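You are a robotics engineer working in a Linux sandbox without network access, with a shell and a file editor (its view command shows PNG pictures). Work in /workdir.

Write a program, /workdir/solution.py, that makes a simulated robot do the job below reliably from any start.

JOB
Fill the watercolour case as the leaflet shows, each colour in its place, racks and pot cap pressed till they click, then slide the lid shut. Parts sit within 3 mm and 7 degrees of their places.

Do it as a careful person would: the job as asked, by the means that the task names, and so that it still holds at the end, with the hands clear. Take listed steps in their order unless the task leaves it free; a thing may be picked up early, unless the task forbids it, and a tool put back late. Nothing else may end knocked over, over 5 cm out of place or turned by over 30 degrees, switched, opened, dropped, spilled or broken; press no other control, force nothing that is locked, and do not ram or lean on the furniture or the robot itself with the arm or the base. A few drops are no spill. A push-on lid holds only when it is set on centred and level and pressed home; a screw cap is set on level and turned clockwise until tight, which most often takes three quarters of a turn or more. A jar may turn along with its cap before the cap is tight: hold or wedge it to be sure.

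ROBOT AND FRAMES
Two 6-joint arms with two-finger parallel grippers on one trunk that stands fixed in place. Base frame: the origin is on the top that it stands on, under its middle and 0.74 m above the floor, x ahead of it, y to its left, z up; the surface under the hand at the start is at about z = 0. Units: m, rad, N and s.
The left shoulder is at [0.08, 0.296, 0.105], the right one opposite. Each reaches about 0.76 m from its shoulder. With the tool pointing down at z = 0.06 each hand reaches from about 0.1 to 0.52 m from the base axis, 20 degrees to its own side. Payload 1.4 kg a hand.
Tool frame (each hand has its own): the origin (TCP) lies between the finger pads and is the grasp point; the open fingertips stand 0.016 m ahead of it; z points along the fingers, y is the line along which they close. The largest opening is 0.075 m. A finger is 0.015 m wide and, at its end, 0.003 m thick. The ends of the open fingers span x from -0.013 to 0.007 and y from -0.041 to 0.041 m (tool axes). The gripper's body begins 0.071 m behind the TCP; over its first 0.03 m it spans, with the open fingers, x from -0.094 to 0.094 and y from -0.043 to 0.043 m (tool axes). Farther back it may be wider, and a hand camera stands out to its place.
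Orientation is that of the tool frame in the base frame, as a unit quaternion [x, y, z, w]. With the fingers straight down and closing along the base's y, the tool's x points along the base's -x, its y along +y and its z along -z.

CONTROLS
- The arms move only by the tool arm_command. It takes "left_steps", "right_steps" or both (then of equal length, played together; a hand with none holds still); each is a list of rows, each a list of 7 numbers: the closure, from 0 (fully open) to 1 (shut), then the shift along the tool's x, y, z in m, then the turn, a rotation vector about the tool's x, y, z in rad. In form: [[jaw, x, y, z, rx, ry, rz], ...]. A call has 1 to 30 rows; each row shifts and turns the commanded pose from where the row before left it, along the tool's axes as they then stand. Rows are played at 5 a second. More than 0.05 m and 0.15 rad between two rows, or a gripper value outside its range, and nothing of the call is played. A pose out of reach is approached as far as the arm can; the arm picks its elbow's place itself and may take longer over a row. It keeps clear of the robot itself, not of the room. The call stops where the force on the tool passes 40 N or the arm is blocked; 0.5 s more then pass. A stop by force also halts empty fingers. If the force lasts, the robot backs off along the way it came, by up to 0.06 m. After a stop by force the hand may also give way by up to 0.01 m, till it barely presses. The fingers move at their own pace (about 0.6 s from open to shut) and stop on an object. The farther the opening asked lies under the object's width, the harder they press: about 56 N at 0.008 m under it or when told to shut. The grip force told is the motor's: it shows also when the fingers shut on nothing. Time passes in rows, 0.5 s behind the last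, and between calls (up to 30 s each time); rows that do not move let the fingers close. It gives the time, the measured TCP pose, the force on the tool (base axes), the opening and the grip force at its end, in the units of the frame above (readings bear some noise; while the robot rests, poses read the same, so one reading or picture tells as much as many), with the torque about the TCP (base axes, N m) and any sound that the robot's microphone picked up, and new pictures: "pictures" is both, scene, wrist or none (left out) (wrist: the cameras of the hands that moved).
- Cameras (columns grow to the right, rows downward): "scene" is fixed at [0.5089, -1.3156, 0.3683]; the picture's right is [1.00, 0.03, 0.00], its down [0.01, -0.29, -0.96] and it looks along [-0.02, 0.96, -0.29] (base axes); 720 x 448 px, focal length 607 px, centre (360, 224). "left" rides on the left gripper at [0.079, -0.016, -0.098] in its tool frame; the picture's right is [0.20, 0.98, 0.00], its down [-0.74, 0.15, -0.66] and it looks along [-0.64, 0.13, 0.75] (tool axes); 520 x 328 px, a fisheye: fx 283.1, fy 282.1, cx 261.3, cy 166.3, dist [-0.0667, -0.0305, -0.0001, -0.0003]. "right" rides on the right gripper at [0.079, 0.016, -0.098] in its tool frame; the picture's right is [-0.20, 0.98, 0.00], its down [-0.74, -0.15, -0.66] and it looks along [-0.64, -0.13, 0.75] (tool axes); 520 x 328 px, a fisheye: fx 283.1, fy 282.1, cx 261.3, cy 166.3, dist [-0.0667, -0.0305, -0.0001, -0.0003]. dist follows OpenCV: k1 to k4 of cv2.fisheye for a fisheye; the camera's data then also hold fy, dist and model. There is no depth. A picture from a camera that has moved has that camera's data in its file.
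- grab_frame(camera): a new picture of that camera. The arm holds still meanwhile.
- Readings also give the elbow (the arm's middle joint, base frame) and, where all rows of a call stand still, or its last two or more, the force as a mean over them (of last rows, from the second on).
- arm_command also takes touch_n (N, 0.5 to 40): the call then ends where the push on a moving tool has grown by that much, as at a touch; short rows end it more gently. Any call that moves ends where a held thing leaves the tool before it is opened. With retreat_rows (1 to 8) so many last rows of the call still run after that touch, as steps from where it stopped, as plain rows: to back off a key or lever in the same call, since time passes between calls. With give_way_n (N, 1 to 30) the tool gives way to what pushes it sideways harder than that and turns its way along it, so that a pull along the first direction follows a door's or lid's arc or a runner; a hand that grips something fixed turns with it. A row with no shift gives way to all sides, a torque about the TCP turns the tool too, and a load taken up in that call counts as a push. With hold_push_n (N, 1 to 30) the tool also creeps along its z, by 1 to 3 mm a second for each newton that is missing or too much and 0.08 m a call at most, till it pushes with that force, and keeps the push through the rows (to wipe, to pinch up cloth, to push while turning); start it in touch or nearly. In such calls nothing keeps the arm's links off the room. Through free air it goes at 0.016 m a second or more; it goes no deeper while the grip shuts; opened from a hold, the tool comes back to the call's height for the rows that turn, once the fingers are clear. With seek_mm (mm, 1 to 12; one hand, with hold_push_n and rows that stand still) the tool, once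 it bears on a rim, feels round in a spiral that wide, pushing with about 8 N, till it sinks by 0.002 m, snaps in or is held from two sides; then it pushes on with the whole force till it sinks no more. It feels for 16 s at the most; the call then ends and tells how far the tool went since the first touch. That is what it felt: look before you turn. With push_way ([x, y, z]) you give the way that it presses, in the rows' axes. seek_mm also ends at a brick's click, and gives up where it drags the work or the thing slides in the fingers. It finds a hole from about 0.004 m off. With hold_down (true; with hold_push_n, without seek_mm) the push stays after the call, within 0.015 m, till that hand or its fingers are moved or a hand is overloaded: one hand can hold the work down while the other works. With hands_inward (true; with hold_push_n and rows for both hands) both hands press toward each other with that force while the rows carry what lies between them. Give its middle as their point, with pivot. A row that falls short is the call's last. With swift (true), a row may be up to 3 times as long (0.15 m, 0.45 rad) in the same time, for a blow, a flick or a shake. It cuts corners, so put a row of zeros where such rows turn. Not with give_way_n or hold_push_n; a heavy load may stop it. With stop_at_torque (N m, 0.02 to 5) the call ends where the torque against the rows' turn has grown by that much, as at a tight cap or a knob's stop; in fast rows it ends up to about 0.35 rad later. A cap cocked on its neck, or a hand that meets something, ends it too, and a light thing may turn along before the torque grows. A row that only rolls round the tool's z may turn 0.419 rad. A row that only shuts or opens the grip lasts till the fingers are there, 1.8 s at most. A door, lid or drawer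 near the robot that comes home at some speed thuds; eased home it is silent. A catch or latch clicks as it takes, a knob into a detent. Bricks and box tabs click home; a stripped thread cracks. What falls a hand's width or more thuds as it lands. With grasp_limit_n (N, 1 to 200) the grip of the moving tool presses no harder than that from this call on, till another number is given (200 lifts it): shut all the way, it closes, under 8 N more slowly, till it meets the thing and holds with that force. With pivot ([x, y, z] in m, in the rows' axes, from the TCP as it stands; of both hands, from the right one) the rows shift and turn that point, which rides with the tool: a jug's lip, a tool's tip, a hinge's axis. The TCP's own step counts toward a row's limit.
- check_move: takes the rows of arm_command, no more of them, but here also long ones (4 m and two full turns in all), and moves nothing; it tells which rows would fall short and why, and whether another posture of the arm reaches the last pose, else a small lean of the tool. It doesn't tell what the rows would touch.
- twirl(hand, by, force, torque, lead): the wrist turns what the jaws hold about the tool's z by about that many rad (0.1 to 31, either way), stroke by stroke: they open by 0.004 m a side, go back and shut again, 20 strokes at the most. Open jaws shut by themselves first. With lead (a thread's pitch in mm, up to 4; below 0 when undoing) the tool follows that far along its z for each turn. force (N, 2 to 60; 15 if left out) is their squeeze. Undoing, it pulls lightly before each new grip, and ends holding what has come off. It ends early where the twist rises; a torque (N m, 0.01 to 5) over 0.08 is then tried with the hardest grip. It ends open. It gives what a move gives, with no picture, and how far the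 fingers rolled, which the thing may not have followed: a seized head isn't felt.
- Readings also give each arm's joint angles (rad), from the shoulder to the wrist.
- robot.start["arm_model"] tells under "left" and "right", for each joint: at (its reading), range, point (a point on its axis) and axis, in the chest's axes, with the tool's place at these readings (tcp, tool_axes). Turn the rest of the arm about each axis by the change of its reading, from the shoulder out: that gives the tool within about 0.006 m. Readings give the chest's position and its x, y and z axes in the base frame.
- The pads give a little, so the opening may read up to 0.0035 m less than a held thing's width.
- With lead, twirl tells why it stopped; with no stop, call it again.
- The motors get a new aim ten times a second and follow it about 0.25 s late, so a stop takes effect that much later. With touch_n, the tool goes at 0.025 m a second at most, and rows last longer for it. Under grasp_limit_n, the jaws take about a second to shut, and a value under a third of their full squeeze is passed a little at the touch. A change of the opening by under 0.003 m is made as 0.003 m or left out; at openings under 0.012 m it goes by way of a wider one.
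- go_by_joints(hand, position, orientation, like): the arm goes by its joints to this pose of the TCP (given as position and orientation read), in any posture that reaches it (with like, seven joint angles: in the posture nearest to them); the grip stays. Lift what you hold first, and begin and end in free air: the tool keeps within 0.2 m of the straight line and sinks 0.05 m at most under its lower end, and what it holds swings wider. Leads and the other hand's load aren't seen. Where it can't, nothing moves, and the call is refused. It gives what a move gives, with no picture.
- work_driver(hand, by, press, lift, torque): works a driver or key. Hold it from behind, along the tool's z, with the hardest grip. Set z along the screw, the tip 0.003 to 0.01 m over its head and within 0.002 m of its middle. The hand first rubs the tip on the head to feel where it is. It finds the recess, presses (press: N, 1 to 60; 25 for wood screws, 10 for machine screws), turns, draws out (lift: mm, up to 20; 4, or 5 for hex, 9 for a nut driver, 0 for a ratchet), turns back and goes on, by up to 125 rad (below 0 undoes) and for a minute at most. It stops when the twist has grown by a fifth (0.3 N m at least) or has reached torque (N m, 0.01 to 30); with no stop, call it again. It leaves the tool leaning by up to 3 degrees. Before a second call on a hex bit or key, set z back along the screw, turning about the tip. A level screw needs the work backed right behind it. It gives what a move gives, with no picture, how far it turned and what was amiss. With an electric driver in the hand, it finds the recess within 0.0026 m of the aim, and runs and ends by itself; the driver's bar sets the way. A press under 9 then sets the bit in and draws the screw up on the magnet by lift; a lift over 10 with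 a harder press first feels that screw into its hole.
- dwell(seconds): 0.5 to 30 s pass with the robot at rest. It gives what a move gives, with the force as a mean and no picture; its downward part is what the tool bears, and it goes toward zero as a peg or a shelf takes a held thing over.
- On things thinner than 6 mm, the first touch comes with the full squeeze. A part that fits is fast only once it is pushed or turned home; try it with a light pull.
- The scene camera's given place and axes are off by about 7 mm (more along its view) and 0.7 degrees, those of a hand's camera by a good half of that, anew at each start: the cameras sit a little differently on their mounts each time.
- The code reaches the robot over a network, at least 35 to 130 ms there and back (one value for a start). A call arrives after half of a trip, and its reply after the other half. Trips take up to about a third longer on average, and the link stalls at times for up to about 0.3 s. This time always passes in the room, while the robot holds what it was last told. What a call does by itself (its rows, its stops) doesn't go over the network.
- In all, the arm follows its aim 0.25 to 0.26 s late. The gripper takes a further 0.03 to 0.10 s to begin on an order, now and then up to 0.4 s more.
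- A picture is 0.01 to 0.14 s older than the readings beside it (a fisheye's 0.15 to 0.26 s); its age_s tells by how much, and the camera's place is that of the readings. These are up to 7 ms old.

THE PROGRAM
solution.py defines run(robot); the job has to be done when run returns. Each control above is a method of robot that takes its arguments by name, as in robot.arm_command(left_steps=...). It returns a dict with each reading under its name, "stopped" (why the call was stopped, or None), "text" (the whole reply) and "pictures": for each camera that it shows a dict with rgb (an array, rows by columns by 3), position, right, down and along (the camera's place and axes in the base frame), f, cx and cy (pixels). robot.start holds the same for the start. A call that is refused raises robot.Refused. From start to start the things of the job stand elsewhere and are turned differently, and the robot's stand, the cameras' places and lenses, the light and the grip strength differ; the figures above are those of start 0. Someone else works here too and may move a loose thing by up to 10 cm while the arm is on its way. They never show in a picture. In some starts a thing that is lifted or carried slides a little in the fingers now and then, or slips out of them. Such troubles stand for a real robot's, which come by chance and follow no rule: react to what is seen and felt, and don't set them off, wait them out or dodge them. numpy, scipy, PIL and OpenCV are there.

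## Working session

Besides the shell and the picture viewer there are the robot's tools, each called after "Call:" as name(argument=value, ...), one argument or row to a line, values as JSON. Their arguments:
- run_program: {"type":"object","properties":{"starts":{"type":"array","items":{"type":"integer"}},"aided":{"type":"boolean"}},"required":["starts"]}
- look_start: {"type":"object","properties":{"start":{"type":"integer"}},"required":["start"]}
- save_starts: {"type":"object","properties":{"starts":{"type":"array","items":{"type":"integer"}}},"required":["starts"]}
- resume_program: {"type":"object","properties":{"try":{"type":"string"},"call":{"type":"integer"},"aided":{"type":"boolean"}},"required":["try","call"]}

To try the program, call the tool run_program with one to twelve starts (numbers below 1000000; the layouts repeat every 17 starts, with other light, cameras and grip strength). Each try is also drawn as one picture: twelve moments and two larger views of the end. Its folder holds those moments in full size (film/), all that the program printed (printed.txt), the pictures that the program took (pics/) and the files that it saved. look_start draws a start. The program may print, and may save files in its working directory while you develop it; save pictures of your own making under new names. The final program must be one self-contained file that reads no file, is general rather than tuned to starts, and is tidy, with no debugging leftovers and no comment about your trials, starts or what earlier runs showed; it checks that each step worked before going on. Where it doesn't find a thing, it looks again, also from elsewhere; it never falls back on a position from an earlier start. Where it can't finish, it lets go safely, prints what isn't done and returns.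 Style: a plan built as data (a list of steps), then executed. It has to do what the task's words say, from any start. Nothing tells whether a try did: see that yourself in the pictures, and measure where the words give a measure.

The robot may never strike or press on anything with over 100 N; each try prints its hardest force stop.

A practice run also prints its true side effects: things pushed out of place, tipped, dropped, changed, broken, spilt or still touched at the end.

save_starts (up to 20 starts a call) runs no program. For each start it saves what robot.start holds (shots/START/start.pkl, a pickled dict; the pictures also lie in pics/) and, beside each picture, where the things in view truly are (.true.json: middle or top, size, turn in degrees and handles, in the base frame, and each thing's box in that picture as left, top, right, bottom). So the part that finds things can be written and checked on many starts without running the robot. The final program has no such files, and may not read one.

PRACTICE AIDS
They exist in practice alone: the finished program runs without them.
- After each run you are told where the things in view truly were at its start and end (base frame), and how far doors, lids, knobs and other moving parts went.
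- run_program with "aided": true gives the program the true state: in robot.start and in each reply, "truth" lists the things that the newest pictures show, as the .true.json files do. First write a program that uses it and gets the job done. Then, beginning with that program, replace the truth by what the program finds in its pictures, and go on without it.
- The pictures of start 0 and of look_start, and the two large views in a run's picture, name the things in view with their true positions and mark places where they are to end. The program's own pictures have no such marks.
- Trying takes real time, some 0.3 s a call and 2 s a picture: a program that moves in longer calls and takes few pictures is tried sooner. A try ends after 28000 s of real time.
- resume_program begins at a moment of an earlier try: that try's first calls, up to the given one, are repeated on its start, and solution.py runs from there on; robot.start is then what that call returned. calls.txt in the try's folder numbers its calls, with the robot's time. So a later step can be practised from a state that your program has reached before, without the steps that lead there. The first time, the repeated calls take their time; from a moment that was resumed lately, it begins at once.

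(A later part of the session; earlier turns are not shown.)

```bash
cd /workdir && cat src/j_grasps.py src/j_slides.py
```

```text
# ---------------------------------------------------------------- choosing grasps

HOVER, SPARE = 0.055, 0.014
TIP = MM * np.array([[-6, 0, 16], [7, 0, 16]])      # the corners of a fingertip, in the tool frame


@dataclass(eq=False)
class Grasp:
    T: np.ndarray       # the tool in the part's frame as it takes hold
    shut: np.ndarray    # the same once the fingers have shut and lined the part up
    opening: float
    width: float
    cost: float         # of taking the part so
    fitting: float      # the cost of leading it into its seat so


def across(centre, lever, width, swings, turn=np.eye(4), most=30, skews=(0,), cost=0.0, floor=-np.inf):
    """Grasps that close along the y axis of turn, swung about it from straight down and skewed; in mm and degrees."""
    poses = turn @ rot_y(np.multiply(swings, DEG)) @ DOWN
    poses[:, :3, 3] = MM * (centre - poses[:, :3, 2] * lever)
    grasps = []
    for T, swing in zip(poses @ pose(-PAD), swings):
        T[2, 3] += max(0, MM * floor - apply(T, TIP)[:, 2].min())
        for skew in skews if abs(swing) < 55 else (0,):
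            askew = pose(MM * np.array(centre)) @ rot_z(skew * DEG) @ pose(-MM * np.array(centre))
            grasps.append(Grasp(askew @ T, T, MM * (width + 0.2 * abs(skew)) + SPARE, MM * width,
                                cost + abs(skew) / 20, (swing / 15) ** 2 if abs(swing) <= most else np.inf))
    return grasps


def by_the_rim(radius, height, wall):
    """Slanting grasps of a cup's near wall, for one that is too far away to be taken across."""
    grasps = []
    for tilt, end in zip(*combinations(np.array([35, 45, 52, 58, 66, 74]) * DEG, HALF_TURN)):
        opening = height * np.sin(tilt) + 6
        T = shift(0, -MM * radius, 0.004) @ rot_x(tilt) @ shift(0, MM * opening / 2, 0.016)
        shut = shift(0, MM * (wall / 2 - radius), MM * 0.4 * height + 0.016)
        grasps.append(Grasp(T @ rot_z(end) @ DOWN, shut @ rot_z(end) @ DOWN, MM * opening, MM * wall, 2, np.inf))
    return grasps


ROUND_ABOUT, FROM_ABOVE, ASKEW = np.arange(-180, 180, 7.5), np.arange(-52.5, 53, 7.5), (0, -12, 12, -24, 24)
GRASPS = {
    "pan": across((0, 0, 7), (5, 9, 4), 30, ROUND_ABOUT, skews=ASKEW) + across((0, 0, 7), (5, 9, 2), 20, ROUND_ABOUT, rot_z(np.pi / 2), -1),
    "rack": across((0, 0, 5), (0, 0, 2.5), 37, FROM_ABOVE, skews=ASKEW[:3], floor=1.5),
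    "well": across((0, 0, 8.5), (0, 0, 5), 32, ROUND_ABOUT) + by_the_rim(16, 17, 2.5),
    "pot": across((0, 0, 12), (0, 0, 6), 38, ROUND_ABOUT) + by_the_rim(19, 24, 1.5),
    "cap": across((0, 0, 4.5), (0, 0, 1), 43, FROM_ABOVE, floor=1.2),
    "brush": [grasp for end in HALF_TURN for x in (0, -25, 25, -70)
              for grasp in across((x, 0, 0), (0, 0, 0), 9, FROM_ABOVE, rot_z(end), 30 if abs(x) < 30 else -1, cost=abs(x) / 50, floor=-3.7)],
    "lid": across((0, 0, 12), (0, 0, 1), 14, FROM_ABOVE, most=23, skews=ASKEW[:3], floor=6),
    "case": [grasp for end in HALF_TURN
             for centre, width, yaw in [((x, y, 37), 10, 0) for x in (-90, -45, 0, 45, 90) for y in (70, -70)] + [((-124, 0, 37), 8, np.pi / 2)]
             for grasp in across(centre, (0, 0, 0), width, (0, -15, 15, -30, 30), rot_z(yaw + end), cost=abs(centre[0]) / 100)],
}


def hover(T, height=HOVER):
    """The pose that a tool pose is approached from."""
    return pose(height * unit(UP - T[..., :3, 2])) @ T


def tool_costs(room, arm, tools, opening, boxes, leeway=0.02):
    """How awkward it is to bring the tool to each pose from its hover; infinite where that can't be done."""
    q = inverse(arm.root, np.array([tools, hover(tools, HOVER / 3), hover(tools)]))
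    slack, tilt = arm.slack(q).min(0), tilt_of(tools @ DOWN)
    costs, able = np.full(slack.shape, np.inf), (slack > leeway) & (tilt < 65 * DEG)
    if able.any():
        gaps = room.clearance(arm, q[:, able], opening, None, boxes, planning=True)
        gaps = np.minimum(gaps[0] + 0.002, gaps[1:].min(0))
        costs[able] = np.where(gaps > 0.002, ramp(gaps, 0.006, 0.002), np.inf)
    for T in room.mishaps:
        costs += 1.5 * ramp(norm(tools[..., :3, 3] - T[:3, 3]), 0.12, 0.07) * ramp(norm(norm(tools[..., :3, :3] - T[:3, :3])), 0.6, 0.15)
    return costs + (tilt / (45 * DEG)) ** 2 + 0.6 * ramp(slack, 0.25, 0.02) + 0.03 * np.nan_to_num(np.abs(q[0, ..., 4:]) @ (3, 1))


def grasp_costs(room, arm, part, T, boxes, taking, seating=False):
    """For each grasp of a part at T, how awkward it is and which of the part's equal poses goes best with it."""
    grasps = GRASPS[part.kind.name]
    openings = np.array([grasp.opening - 0.004 * seating for grasp in grasps])
    tools = (T @ part.kind.symmetry) @ np.array([grasp.T if taking else grasp.shut for grasp in grasps])[:, None]
    costs = np.zeros(tools.shape[:2]) + np.array([grasp.cost for grasp in grasps])[:, None] * taking
    for opening in np.unique(openings):
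        costs[openings == opening] += tool_costs(room, arm, tools[openings == opening], opening, boxes, 0.14 if seating else 0.02)
    return costs.min(1), costs.argmin(1)


def uneven(room, kind, poses):
    """Whether a part at each pose would lie on or by the edge of a board."""
    rim = kind.rim[::4]
    return np.ptp(room.ground(apply(poses, rim + 0.008 * unit(rim * (1, 1, 0)))), axis=-1) > 0


def free_places(room, part, arms):
    """A few level poses on even ground, clear of other things, that the arms reach with ease."""
    kind, points = part.kind, bench_points(room)
    points[:, 2] = room.ground(points)
    boxes = [(T, np.subtract(low, high[2] / 2), np.add(high, high[2] / 2)) for T, low, high in room.boxes([part]) if high[2] > BOARD_HEIGHT]
    reaches = np.array([norm(points[:, :2] - arm.root[:2]) for arm in arms])
    places = []
    for arm, reach in zip(arms, reaches):
        for yaw in [0] if kind.round else np.arange(0, (2 if kind is BRUSH_KIND else 1) * np.pi, np.pi / 4):
            poses = pose(points) @ rot_z(heading(points - arm.root) + yaw)
            gaps = room.plan_gap(poses, kind.rim, boxes)
            costs = np.where(gaps > 0.008, 3 * ramp(gaps, 0.04, 0.005), np.inf) + 3 * uneven(room, kind, poses)
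            for off in (reach - 0.3, reach - 0.42, np.abs(reaches - 0.33).max(0)):
                best = (costs + 8 * np.abs(off) + norm(points - part.middle)).argmin()
                places += [poses[best]] * bool(np.isfinite(costs[best]))
                costs = costs + ramp(norm(points - points[best]), 0.1, 0.03)
    return places


@dataclass
class Move:
    arm: Arm
    grasp: Grasp
    start: np.ndarray       # of the part's equal poses at either end, those that the grasp goes with
    end: np.ndarray
    cost: float = 0.0       # of taking the part
    last: bool = False      # whether it ends in the seat


def first_move(room, arms, part, seat, fitters=()):
    """The first of the easiest moves, with regrasps where needed, by which one of the fitters seats a part.

    Without a seat the part is to stand upright anywhere. None if there are no such moves.
    """
    kind, grasps = part.kind, GRASPS[part.kind.name]

    def options(T, taking, skip=(), seating=False):
        boxes = room.boxes([part, *skip])
        return [T, *map(np.array, zip(*(grasp_costs(room, arm, part, T, boxes, taking, seating) for arm in arms)))]

    def price(a, b):
        return 1.5 + (a[1] + b[1]).min()

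    here, goals = options(part.T, True), []
    if any(arm.held is part for arm in arms):
        here[1] = np.where([[arm.held is part and arm.grasp is grasp for grasp in grasps] for arm in arms], 0, np.inf)
    if seat is not None:
        beneath = [other for other in room.parts if other.seat is not None and other.kind in (RACK_KIND, POT_KIND)
                   and norm((other.T - seat)[:2, 3]) < other.kind.half.max()]
        goals = [options(seat, False, beneath, True)]
        goals[0][1] = 2 * goals[0][1] + [[grasp.fitting if arm in fitters else np.inf for grasp in grasps] for arm in arms]
    ways = [(price(here, goal), goal) for goal in goals]
    if np.isfinite(here[1]).any() and min([cost for cost, _ in ways], default=np.inf) > 3.5:
        places = free_places(room, part, arms)
        stands = [options(room.settled(kind, place @ kind.rests[0]), False) for place in places]
        onward = [min((price(options(stand[0], True), goal) for goal in goals), default=0) for stand in stands]
        ways += [(price(here, stand) + cost, stand) for stand, cost in zip(stands, onward)]
        if not any(np.isfinite(cost) for cost, _ in ways):
            sides = [options(place @ rot_z(end) @ rest, False) for place in places for end in HALF_TURN for rest in kind.rests[1:2]]
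            ways += [(price(here, side) + min(price(side, stand) + cost for stand, cost in zip(stands, onward)), side)
                     for side in stands + sides]
    cost, there = min(ways, key=lambda way: way[0], default=(np.inf, None))
    if not np.isfinite(cost):
        return None
    best = np.unravel_index((here[1] + there[1]).argmin(), here[1].shape)
    start, end = (T @ kind.symmetry[which[best]] for T, _, which in (here, there))
    return Move(arms[best[0]], grasps[best[1]], start, end, here[1][best], any(there is goal for goal in goals))


def farthest_move(room, arms, part, path):
    """The move that slides a thing farthest along a path of poses, and the poses that it takes it through."""
    grasps, options = [grasp for grasp in GRASPS[part.kind.name] if np.array_equal(grasp.T, grasp.shut)], []
    for arm in arms:
        for poses in path @ part.kind.symmetry[:, None]:
            tools = poses[:, None] @ np.array([grasp.T for grasp in grasps])
            costs = tool_costs(room, arm, tools[0], grasps[0].opening, room.boxes([part]))
            able = np.isfinite(tool_costs(room, arm, tools, grasps[0].opening, []))
            for grasp, cost, count, T in zip(grasps, costs, np.cumprod(able, 0).sum(0), tools[0]):
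                options.append((cost + grasp.cost + 3 * norm(T[:3, 3] - arm.root) - count, arm, grasp, poses[:count]))
    cost, arm, grasp, poses = min(options, key=lambda option: option[0])
    if not np.isfinite(cost):
        raise Trouble(f"the {part.kind.name} is out of reach")
    return Move(arm, grasp, poses[0], poses[-1]), poses


# ---------------------------------------------------------------- dragging with a fingertip

SLANTS = np.array([rot_y(-pitch) @ rot_x(side) @ DOWN @ rot_z(roll) for pitch, side, roll in zip(*combinations(
    np.array([-60, -45, -30, -15, 0, 15, 30, 40, 50, 56, 62]) * DEG, np.array([0, -20, 20]) * DEG,
    np.array([0, -45, 45, -90, 90, -110, 110]) * DEG))])


def fingertip(tools):
    """The point of the shut fingers that touches first, in the tool frame."""
    corners = np.vstack([TIP + (0, side, 0) for side in (0.002, -0.002)])
    weights = np.exp(-(tools[..., 2, :3] @ corners.T) / 0.002)
    return weights @ corners / weights.sum(-1, keepdims=True)


@dataclass
class Drag:
    arm: Arm
    part: Part
    tool: np.ndarray        # as the fingertip touches
    way: np.ndarray
    gain: float


def dragged(part, points, ways):
    """Where a thing gets to when points of it are drawn along ways: it trails behind them."""
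    levers = (points - part.middle)[..., :2]
    askew = wrap(heading(ways) - heading(levers))
    rate = norm(levers) / (norm(levers) ** 2 + (0.6 * norm(part.kind.half[:2])) ** 2)
    turn = askew - 2 * np.arctan(np.tan(askew / 2) * np.exp(-rate * norm(ways)))
    return pose(points + ways) @ rot_z(turn) @ pose(-points) @ part.T


def remoteness(room, arms, kind, poses):
    """About how hard a part is to take at each pose: too far, askew out there, by the robot's foot or on an edge."""
    middles, costs = apply(poses, kind.middle), []
    for arm in arms:
        out = (middles - arm.root)[..., :2]
        askew = np.sin(yaw_of(poses) - heading(out)) * (not kind.round)
        costs.append((np.maximum(norm(out) - 0.4, 0) / 0.15) ** 2 + 3 * ramp(norm(out), 0.5, 0.68) * askew ** 2)
    near = [box_distance((middles - arm.root)[..., :2], -FOOT[:2], FOOT[:2]) for arm in room.arms] + [norm(middles[..., :2]) - 0.06]
    return np.min(costs, 0) + 3 * ramp(np.min(near, 0), 0.1, 0) + 0.8 * uneven(room, kind, poses) * (kind is not LID_KIND)


def best_drag(room, arms, part, cost_of):
    """The drag of a thing that lowers the cost of its pose most; None if there is none."""
    kind, underside = part.kind, apply(part.T, part.kind.corners)[:, 2].min()
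    spots = np.c_[(*combinations(*(around(max(half - 0.015, 0), 0.04) for half in kind.half[:2]), kind.middle[2] + kind.half[2]),)]
    points = apply(part.T, spots)
    ways = apply(rot_z(np.arange(16) * np.pi / 8), np.outer(np.arange(1, 9), (0.012, 0, 0)))
    poses = dragged(part, points[:, None, None], ways)
    in_the_way = [(T, low, high) for T, low, high in room.boxes([part]) if T[2, 3] + MM * high[2] > underside + 0.002
                  and box_distance(apply(inv(T) @ part.T, kind.surface)[:, :2], MM * np.array(low[:2]), MM * np.array(high[:2])).min() > 0]
    gaps = room.plan_gap(np.concatenate([[part.T], poses.reshape(-1, 4, 4)]), kind.rim[:len(kind.rim) // 2:2], in_the_way)
    free = np.cumprod(gaps[1:].reshape(poses.shape[:3]) > min(gaps[0] - 0.001, 0.004), -1) > 0
    gains = cost_of(part.T) - cost_of(poses) - 2 * norm(ways) - 3 * norm(spots[:, None, None, :2])
    gains = np.where(free, gains + 12 * (np.minimum(gaps[1:], 0.025).reshape(free.shape) - min(gaps[0], 0.025)), -np.inf)
    boxes = room.boxes([part]) + [(part.T, *box) for box in kind.boxes[1:]]

    @cache
    def touches(arm, spot):
        tools = rot_z(heading(points[spot] - arm.root)) @ SLANTS
        tools = pose(points[spot]) @ tools @ pose(-fingertip(tools))
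        costs = tool_costs(room, arm, shift(z=0.003) @ tools, 0, boxes)
        return tools[np.isfinite(costs)], costs[np.isfinite(costs)]

    best = None
    for index in zip(*np.unravel_index(np.argsort(-gains, None), gains.shape)):
        if gains[index] < max(0.3, best.gain + 0.2 if best else 0):
            break
        for arm in arms:
            tools, costs = touches(arm, index[0])
            if len(tools):
                ends = pose(ways[index[1:]] * np.array([[0.5], [1]]) + 0.003 * UP)[:, None] @ tools
                costs = 0.1 * (costs + tool_costs(room, arm, ends, 0, boxes).max(0))
                if gains[index] - costs.min() > (best.gain if best else 0):
                    best = Drag(arm, part, tools[costs.argmin()], ways[index[1:]], gains[index] - costs.min())
    return best


# ---------------------------------------------------------------- making room for the lid

CASE_RIM = loop(rectangle(CASE_LENGTH, CASE_WIDTH, 0), ANY, 12)[:, :3]
LID_SHUT = shift(MM * (LID[0] - INNER_LENGTH), 0, MM * GROOVE[0])
LID_CORNER = MM * np.array([-LID[0], LID[1], 0])


def lid_at(x, y=LID[1], z=0.0, yaw=0.0, roll=0.0, pitch=0.0):
    """The lid in the case's frame, by the leading corner on the warm side: mm, from the grooves' floor, and degrees."""
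    return shift(MM * x, MM * y, MM * (GROOVE[0] + z)) @ rot_z(yaw * DEG) @ rot_y(pitch * DEG) @ rot_x(-roll * DEG) @ pose(-LID_CORNER)


def entry_costs(arm, poses):
    """How awkward it is to slide the lid in with the case at each pose; best is straight away from the arm's base."""
    out = (apply(poses, lid_at(CASE_LENGTH)[:3, 3]) - arm.root)[..., :2]
    askew = np.abs(wrap(heading(-out) - yaw_of(poses)))
    return np.interp(askew / DEG, (10, 35, 60, 90, 180), (0, 1.5, 4, 6, 7)) + ((norm(out) - 0.27) / 0.12) ** 2


def lid_fits(room, arm, case):
    """Whether an arm can take the lid half way into the case at a pose with one grasp, and home with another."""
    grasps = [grasp for grasp in GRASPS["lid"] if not grasp.cost]
    lids = case @ np.array([lid_at(x) for x in (CASE_LENGTH + 15, 0, -INNER_LENGTH - 10)])
    if room.plan_gap(lids[:1], CASE_RIM, [])[0] < 0.012:
        return False
    tools = (lids[:, None] @ LID_KIND.symmetry)[:, :, None] @ np.array([grasp.T for grasp in grasps])
    costs = tool_costs(room, arm, tools, 0.03, [])
    return np.min(costs[0] + costs[1] + [grasp.fitting for grasp in grasps]) < 3.5 and costs[2].min() < 2


def slide(*poses):
    """Level poses in small steps through some others."""
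    path = [poses[0]]
    for a, b in zip(poses, poses[1:]):
        step = between(a, b)
        path += [nudge(a, share * step) for share in np.linspace(0, 1, 2 + int(norm(step[:3]) / 0.012 + abs(step[5]) / 0.09))[1:]]


def case_path(room, cost_of, suits):
    """A free way for the case to the suitable place that costs least, the way included; None if it stands there."""
    boxes = [(thing.T, *thing.kind.boxes[0]) for thing in room.boards + room.parts if thing.seat is None]
    start = inv(room.bench) @ room.case.T
    x, y, yaws = start[0, 3] + around(0.39, 0.015), start[1, 3] + around(0.6, 0.015), yaw_of(start) + np.arange(48) * 7.5 * DEG
    places = room.bench @ flat(*combinations(x, y, yaws))
    grid = np.arange(len(places)).reshape(len(x), len(y), len(yaws))
    first, gaps = grid[len(x) // 2, len(y) // 2, 0], room.plan_gap(places, CASE_RIM, boxes)
    free = gaps > min(gaps[first] - 0.002, 0.005)
    pairs = [(grid[:-1], grid[1:]), (grid[:, :-1], grid[:, 1:]), (grid, np.roll(grid, 1, 2))]
    a, b = np.hstack([np.reshape(pair, (2, -1)) for pair in pairs])
    a, b = a[free[a] & free[b]], b[free[a] & free[b]]
    lengths = 0.045 * (1 + ramp(np.minimum(gaps[a], gaps[b]), 0.02, 0))
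    efforts, before = dijkstra(csr_matrix((lengths, (a, b)), (grid.size,) * 2), False, first, True)
    goals = np.flatnonzero(np.isfinite(efforts) & ((gaps > 0.012) | (efforts == 0)))
    costs = cost_of(places[goals]) + efforts[goals] + 1.5 * (goals != first)
    goal = next((goal for goal in goals[np.argsort(costs)] if suits(places[goal])), None)
    if goal is None:
        raise Trouble("there is no room for the lid")
    note("case goal", "%.1f" % cost_of(places[[goal]])[0], between(room.bench, places[goal]))
    nodes, corners = [goal], [goal]
    while nodes[-1] != first:
        nodes.append(before[nodes[-1]])
    for k, node in enumerate(nodes[2:], 2):
        if room.plan_gap(slide(places[corners[-1]], places[node]), CASE_RIM, boxes).min() < min(gaps[nodes].min(), 0.012) - 0.001:
            corners.append(nodes[k - 1])
    return slide(*places[[first] + corners[::-1]]) if goal != first else None
```

```bash
cd /workdir && cat src/k_handler.py
```

```text
# ---------------------------------------------------------------- handling things on the bench

GRIP_FORCES = {"pan": 30, "rack": 40, "well": 20, "pot": 20, "cap": 20, "brush": 25, "lid": 56, "case": 56}
IN_HAND_DOUBT = np.diag([0.0015, 0.0007, 0.0015, 0.01, 0.05, 0.01]) ** 2
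NO_FORCE = np.zeros(3)


def close_fit(view, kind, wire, T, doubt, reaches, **options):
    """A fit in one close picture."""
    noise = depth_noise(view, kind, T)
    found = fit(view, wire, T, doubt + noise, reaches, paint_at(view, kind, T), **options)
    found.T = nudge(T, doubt @ np.linalg.solve(doubt + noise, between(T, found.T)))
    return found


class Handler:
    """Finds, takes, puts down and drags things, with one arm at a time while the other is parked."""

    def __init__(self, robot):
        self.robot, self.arms = robot, [Arm(robot, "left"), Arm(robot, "right")]
        self.room, self.busy = None, self.arms[0]
        self.hands = []     # the arms that are near enough to the bench to be of use
        self.homes = []     # where the boards stood

    def use(self, arm):
        if self.busy is not arm:
            self.room.travel(self.busy, self.room.parked(self.busy))
            self.busy = arm

    def go(self, arm, tool):
        """Travel to a pose of the tool and take a picture there."""
        self.use(arm)
        self.room.travel(arm, inverse(arm.root, tool), still=2)
        return self.room.look(arm)

    def draw_back(self, arm):
        arm.glide(hover(arm.tool, 0.015), hover(arm.tool), still=2)
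        return self.room.look(arm)

    def look_round(self, arm, point, views):
        """A picture of a point from another side than the views have it from; None if the arm has no such pose."""
        room = self.room
        tools = pose(point) @ rot_z(heading(point - arm.root)) @ SLANTS @ shift(z=-0.085)
        rays = unit(apply(tools, arm.mount[:3, 3]) - point)
        apart = np.min([np.full(len(rays), 0.5)] + [norm(rays - unit(view.eye - point)) for view in views], 0)
        q = inverse(arm.root, tools)
        able = (arm.slack(q) > 0.05) & (rays[:, 2] > 0.6)
        able[able] = room.clearance(arm, q[able], arm.gap) > 0.012
        worths = apart + 0.8 * rays[:, 2] - 0.06 * np.abs(q - arm.q).max(1)
        return self.go(arm, tools[able][worths[able].argmax()]) if able.any() else None

    def survey(self):
        """Find the bench with the scene camera, then all that is on it with the hands' cameras."""
        view = View(self.robot.grab_frame(camera="scene")["pictures"]["scene"])
        view.balance(grey_gain(view.rgb, ~view.blocked))
        view.blocked |= view.cover_balls(np.vstack([arm.balls() for arm in self.arms] + [MAST_BALLS]))
        for arm in self.arms:
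            arm.sync()
        bench = find_bench(view)
        if bench is None:
            for arm in self.arms:
                arm.follow([lifted(arm, arm.q, 0.06)])
            raise Trouble("the leaflet and the boards were not found")
        room = self.room = Room(self.arms, bench)
        points = bench_points(room)

        def away(arm):
            return norm(arm.root[:2] - apply(bench, (-0.25, 0, 0))[:2])

        main, second = sorted(self.arms, key=away)
        self.busy, hands = second, [main, second][:1 + (away(second) < 0.6)]
        self.use(main)
        views = scan(room, main, points, 5, (0, FULL_GAP, 0.03))
        if second in hands:
            self.use(second)
            own, others = (norm(points[:, :2] - arm.root[:2]) for arm in (second, main))
            views += scan(room, second, points[own < np.clip(others + 0.15, 0.35, away(second) + 0.05)], 14, (0, FULL_GAP, 0.03))
        calibrate(room, views)
        find_parts(room, views, points)
        self.hands, self.homes = hands, [board.T for board in room.boards]

    def search(self, middle=None):
        """Look anew at all that lies round a point, or on the whole bench."""
        room, views = self.room, []

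        def within(points, radius):
            return norm(points[..., :2] - (points if middle is None else middle)[..., :2]) < radius

        points = bench_points(room)
        points = points[within(points, 0.24)]
        reaches = np.array([norm(points[:, :2] - arm.root[:2]) - 0.12 * (arm is self.busy) for arm in self.hands])
        for arm in sorted(self.hands, key=lambda arm: arm is not self.busy):
            own = points[reaches.argmin(0) == self.hands.index(arm)]
            if len(own) > 8:
                self.use(arm)
                views += scan(room, arm, own, 4)
        if within(room.case.middle, 0.17):
            room.put_case(relocate(room, room.case, views))
        for board in room.boards:
            if board.drags and within(board.middle, 0.17):
                board.T = relocate(room, board, views)
        held = [arm.held for arm in self.arms]
        room.parts = [part for part in room.parts if part.seat is not None or part in held or room.in_case(part) or not within(part.middle, 0.17)]
        known = len(room.parts)
        find_parts(room, views, points)
        note("search", len(views), "views; found", [(p.colour or p.kind.name, round(p.score, 2)) for p in room.parts[known:]], len(room.parts))

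    def recover(self):
        """After a trouble: get the hand clear, look anew at what lies round it and put down what it holds."""
        room, arm = self.room, self.busy
        if not self.hands:
            return
        if not arm.synced:
            arm.sync()
        part, middle = arm.held, arm.tool[:3, 3]
        room.mishaps.append(arm.tool)
        if part is not None and part.seat is None and arm.gap < max(arm.grasp.width - 0.005, 0.0003):
            room.parts.remove(part)
            arm.held = None
        if arm.held is None or part.seat is not None:
            arm.held = None
            arm.grip(min(max(arm.opening, arm.gap + 0.008), FULL_GAP))
        arm.follow([lifted(arm, arm.q, height) for height in np.linspace(0, np.clip(0.09 - middle[2], 0, 0.06), 5)], 0.012)
        self.search(middle)
        for arm in self.hands:
            if arm.held is not None:
                move = first_move(room, [arm], arm.held, None)
                if move is None:
                    raise Trouble(f"there is no place to put the {arm.held.kind.name}")
                self.put(arm.held, move)

    def spot(self, part, view, reach=0.01, height=0.0015):
        """Fit a thing that should lie at rest in a picture; height is the doubt in that."""
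        kind, room = part.kind, self.room
        if part is room.case:
            return self.spot_case(view)
        view = view.without([apply(other.T, other.kind.corners) for other in room.parts
                             if other is not part and other.seat is not None and other.kind is PAN_KIND])
        size = kind.half.max()
        T = sweep(view, kind.wire, part.T, reach, 0 if kind.round and part.T[2, 2] > 0.9 else reach / 3 / size / DEG, size)
        guesses = [T]
        for grow in (0.003, -0.003) * (reach > 0.005 and part.seat is None):
            rest = room.settled(kind, levelled(T), grow)
            if all(norm(between(guess, rest)[3:]) > 0.08 for guess in guesses):
                guesses.append(rest)
        fits = [close_fit(view, kind, kind.wire, guess, np.diag([0.003, 0.003, height, lean, lean, 0.05]) ** 2, (6, 4, 2.5))
                for guess in guesses for lean in [0.004 + 0.1 * norm(between(guess, levelled(guess))[3:])]]
        found = max(fits, key=lambda found: found.score + 0.03 * (found is fits[0]))
        note("spot", kind.name, part.colour, ["%.2f" % f.score for f in fits], between(part.T, found.T), "tilt %.0f" % (tilt_of(found.T) / DEG))
        if found.score < 0.4:
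            raise Trouble(f"the {kind.name} is not where it was")
        part.T = found.T
        if kind is PAN_KIND and reach > 0.005 and part.T[2, 2] > 0.7 and (tone := top_tone(view, kind, part.T)) is not None:
            colour = min(PAINTS, key=lambda name: unlike(tone, PAINTS[name]) - 6 * (name == part.colour))
            note("  colour", colour, "%.1f" % unlike(tone, PAINTS[colour]), tone)
            known, part.colour = part.colour, colour
            if known not in (None, colour):
                raise Trouble(f"the pan is {colour}, not {known}")
        return part.T

    def spot_held(self, arm, view):
        kind, T, turn = arm.held.kind, view.tool @ arm.hold, both_parts(view.tool)
        found = close_fit(view, kind, kind.upper_wire, T, turn @ IN_HAND_DOUBT @ turn.T, (12, 8, 5, 3, 2),
                          blocked=view.off_lens if kind is PAN_KIND else None,
                          hidden=self.room.behind_walls)
        note("held %.2f n %d" % (found.score, found.count), between(arm.hold, inv(view.tool) @ found.T), "gap %.1f" % (arm.gap / MM))
        arm.hold, arm.held.T = inv(view.tool) @ found.T, found.T

    def spot_case(self, view, reach=0.01):
        """The case's pose as a picture has it, if that is within reach of the last one."""
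        room = self.room
        racks = [part for part in room.parts if part.kind is RACK_KIND and part.seat is not None]
        view = view.without([apply(part.T, part.kind.corners) for part in room.parts
                             if part not in racks and (part.kind is not LID_KIND or part.seat is not None)])

        def wire(eye, up):
            tops = np.vstack([RACK_TOP[:0]] + [RACK_TOP + np.r_[rack.seat[:3, 3], 0, 0, 0, 0] for rack in racks])
            return np.vstack([case_wire(eye), tops[~behind(tops[:, :3], eye, CASE_WALLS)]])

        fits = [fit(view, wire, T, (0.003, 0.003, 0.003, 0.01, 0.01, 0.02), (6, 4, 2.5))
                for T in (room.case.T, sweep(view, wire, room.case.T, reach, 300 * reach, 0.1))]
        found = fits[fits[1].score > fits[0].score + 0.03]
        note("case %.2f n %d" % (found.score, found.count), between(room.case.T, found.T))
        if found.score < 0.45:
            raise Trouble("the case is not where it was")
        room.put_case(found.T)
        return found.T

    def feel(self, arm, part, grasp):
        """Touch the ground on both sides of a small part, which tells its height better than pictures; False if it can't."""
        room, tips = self.room, np.vstack([TIP + (0, side * (grasp.opening / 2 + 0.001), 0) for side in (1, -1)])
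        if part.kind in (LID_KIND, CASE_KIND):
            return False

        def heights(tool):
            return np.array([(apply(tool, tips)[:, 2] - room.support(apply(tool, tips), grow)).min() for grow in (0.003, -0.003)])

        wanted, rest = part.T @ grasp.T, room.settled(part.kind, levelled(part.T))
        error = part.middle[2] - apply(rest, part.kind.middle)[2]
        if abs(error) > 0.007 or heights(wanted)[1] - error > 0.016:
            return False
        arm.glide(hover(wanted, 0.012), wanted, shift(z=error - heights(wanted)[1] - 0.006) @ wanted, still=2)
        felt = min(heights(arm.tool), key=lambda height: abs(height - error))
        note("feel: seen %.1f felt" % (error / MM), heights(arm.tool) / MM, arm.force)
        if abs(felt - error) < 0.005:
            ray = unit(part.middle - apply(hover(wanted), arm.mount[:3, 3]))
            part.T = pose((felt - error) * ray / ray[2]) @ part.T
        return True

    def seize(self, part, move):
        """Shut the fingers on a thing where it lies; gives its pose in the tool frame."""
        arm, grasp, kind = move.arm, move.grasp, part.kind
        equal = inv(part.T) @ move.start
        part.T, arm.opening = move.start, grasp.opening
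        if part.seat is not None:
            part.seat = part.seat @ equal
        self.spot(part, self.go(arm, hover(part.T @ grasp.T)))
        felt = self.feel(arm, part, grasp)
        if not felt:
            arm.glide(hover(part.T @ grasp.T, 0.015), part.T @ grasp.T, still=2)
        if kind is not CASE_KIND:
            self.spot(part, self.room.look(arm), 0.004, 0.0004 if felt else 0.0015)
        wanted, allowed = part.T @ grasp.T, np.array([0.002, 0.003, 0.001]) * (3 if kind in (LID_KIND, CASE_KIND) else 1)
        for attempt in range(7):
            miss = apply(inv(wanted) @ arm.tool, PAD) - PAD
            note("miss", between(np.eye(4), inv(wanted) @ arm.tool))
            if np.all(np.abs(miss) < allowed * (1 + attempt / 5)):
                break
            arm.glide(*[hover(wanted, 0.01)] * (attempt > 0), wanted, pace=0.008)
        else:
            raise Trouble(f"the hand did not get to the {kind.name}")
        arm.grip(0, grasp_limit_n=GRIP_FORCES[kind.name])
        miss = apply(inv(wanted) @ arm.tool, PAD) - PAD
        note("gap %.1f" % (arm.gap / MM), arm.reply[arm.name + "_grip_force"], miss / MM)
        if not max(grasp.width - 0.005, 0.0003) < arm.gap < grasp.width + 0.003:
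            raise Trouble(f"the {kind.name} was not gripped")
        return pose(-miss * (1, 0, 1)) @ inv(grasp.shut)

    def take(self, part, move):
        arm = move.arm
        arm.hold, arm.held, arm.grasp = self.seize(part, move), part, move.grasp
        arm.glide(hover(arm.tool), pace=0.02)

    def let_go(self, arm, opening):
        arm.push(NO_FORCE, still=1)
        arm.held.T, arm.held = arm.tool @ arm.hold, None
        arm.grip(opening)

    def put(self, part, move):
        arm = move.arm
        self.spot_held(arm, self.go(arm, hover(move.end @ inv(arm.hold))))
        wanted = move.end @ inv(arm.hold)
        arm.glide(hover(wanted, 0.012), shift(z=0.002) @ wanted, still=0)
        arm.glide(shift(z=-0.003) @ wanted, pace=0.003, forces=(NO_FORCE, -1.5 * UP))
        note("put", between(wanted, arm.tool))
        self.let_go(arm, move.grasp.opening)
        part.T = level(part.T @ inv(move.end) @ level(move.end)) @ inv(level(move.end)) @ move.end
        self.spot(part, self.draw_back(arm))

    def slide(self, part, path, force=NO_FORCE):
        """Take hold of the case or its lid and slide it as far along a path as an arm can."""
        move, path = farthest_move(self.room, self.hands, part, path)
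        note("== slide", part.kind.name, move.arm.name, len(path))
        arm, hold = move.arm, self.seize(part, move)
        ahead = path @ inv(path[0]) @ arm.tool @ hold if part.kind is LID_KIND else path
        arm.glide(*ahead @ inv(hold), forces=(force,))
        note("slid", between(ahead[-1], arm.tool @ hold), arm.force)
        arm.push(NO_FORCE, still=1)
        arm.grip(move.grasp.opening)
        return arm.tool @ hold

    def drag(self, drag):
        """Press the shut fingers on a thing and draw it along."""
        arm, part, room = drag.arm, drag.part, self.room
        tip, before = fingertip(drag.tool), part.T
        spot = apply(inv(before) @ drag.tool, tip)
        note("== drag", part.colour or part.kind.name, "gain %.1f" % drag.gain, spot / MM, drag.way / MM, "tilt %.0f" % (tilt_of(drag.tool @ DOWN) / DEG))
        arm.opening, part.drags = 0, part.drags + 1
        view = self.go(arm, hover(drag.tool))
        if part.kind is not BOARD_KIND:
            self.spot(part, view, height=0.004)
        touch = pose(apply(part.T, spot) - apply(before, spot)) @ drag.tool
        press = -(3 + 1.8 * part.kind.weight) * UP
        pull = press + 0.5 * (part.kind.weight - press[2]) * unit(drag.way)
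        arm.glide(hover(touch, 0.012), shift(z=0.002) @ touch, pace=0.008, still=0)
        arm.glide(shift(z=-0.002) @ touch, pace=0.002, forces=(NO_FORCE, press), point=tip)
        start = apply(arm.tool, tip)
        note("touch", between(touch, arm.tool), arm.force)
        arm.glide(pose(drag.way - 0.002 * UP) @ touch, pace=0.008, forces=(pull,), point=tip)
        way = (apply(arm.tool, tip) - start) * (1, 1, 0)
        note("drawn", way / MM, between(pose(drag.way) @ touch, arm.tool), arm.force)
        arm.push(NO_FORCE, still=1)
        part.T = dragged(part, start, way)
        view = self.draw_back(arm)
        if part.kind is BOARD_KIND:
            return self.search(part.middle)
        part.T = room.settled(part.kind, levelled(part.T))
        self.spot(part, view, 0.018, 0.004)

    def move_case(self, cost_of, suits=lambda place: True):
        """Drag the case by a wall to the suitable place that costs least."""
        room = self.room
        for _ in range(6):
            path = case_path(room, cost_of, suits)
            if path is None:
                return
            room.put_case(self.slide(room.case, path))
            self.spot_case(self.draw_back(self.busy))
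        raise Trouble("the case would not go where it is wanted")

    def bring_nearer(self, part):
        """Drag a part, or the board under the lid, to where it is easier to take; False if that can't be done."""
        room, board = self.room, self.room.boards[1]

        def cost_of(poses):
            return remoteness(room, self.hands, part.kind, poses)

        if part.drags > 4 or part.kind in (WELL_KIND, POT_KIND, BRUSH_KIND) or room.in_case(part):
            return False
        drag = best_drag(room, self.hands, part, cost_of)
        if part.kind is LID_KIND and board.drags < 3 and (drag is None or drag.gain < 1):
            toward = unit(min(((arm.root - part.middle) * (1, 1, 0) for arm in self.hands), key=norm))
            swept = [(pose(0.1 * toward) @ board.T, *board.kind.boxes[0])]
            self.move_case(lambda places: 8 * ramp(room.plan_gap(places, CASE_RIM, swept), 0.01, -0.02))
            drag = best_drag(room, self.hands, board, lambda poses: cost_of(poses @ inv(board.T) @ part.T))
        if drag is not None:
            self.drag(drag)
        return drag is not None
```

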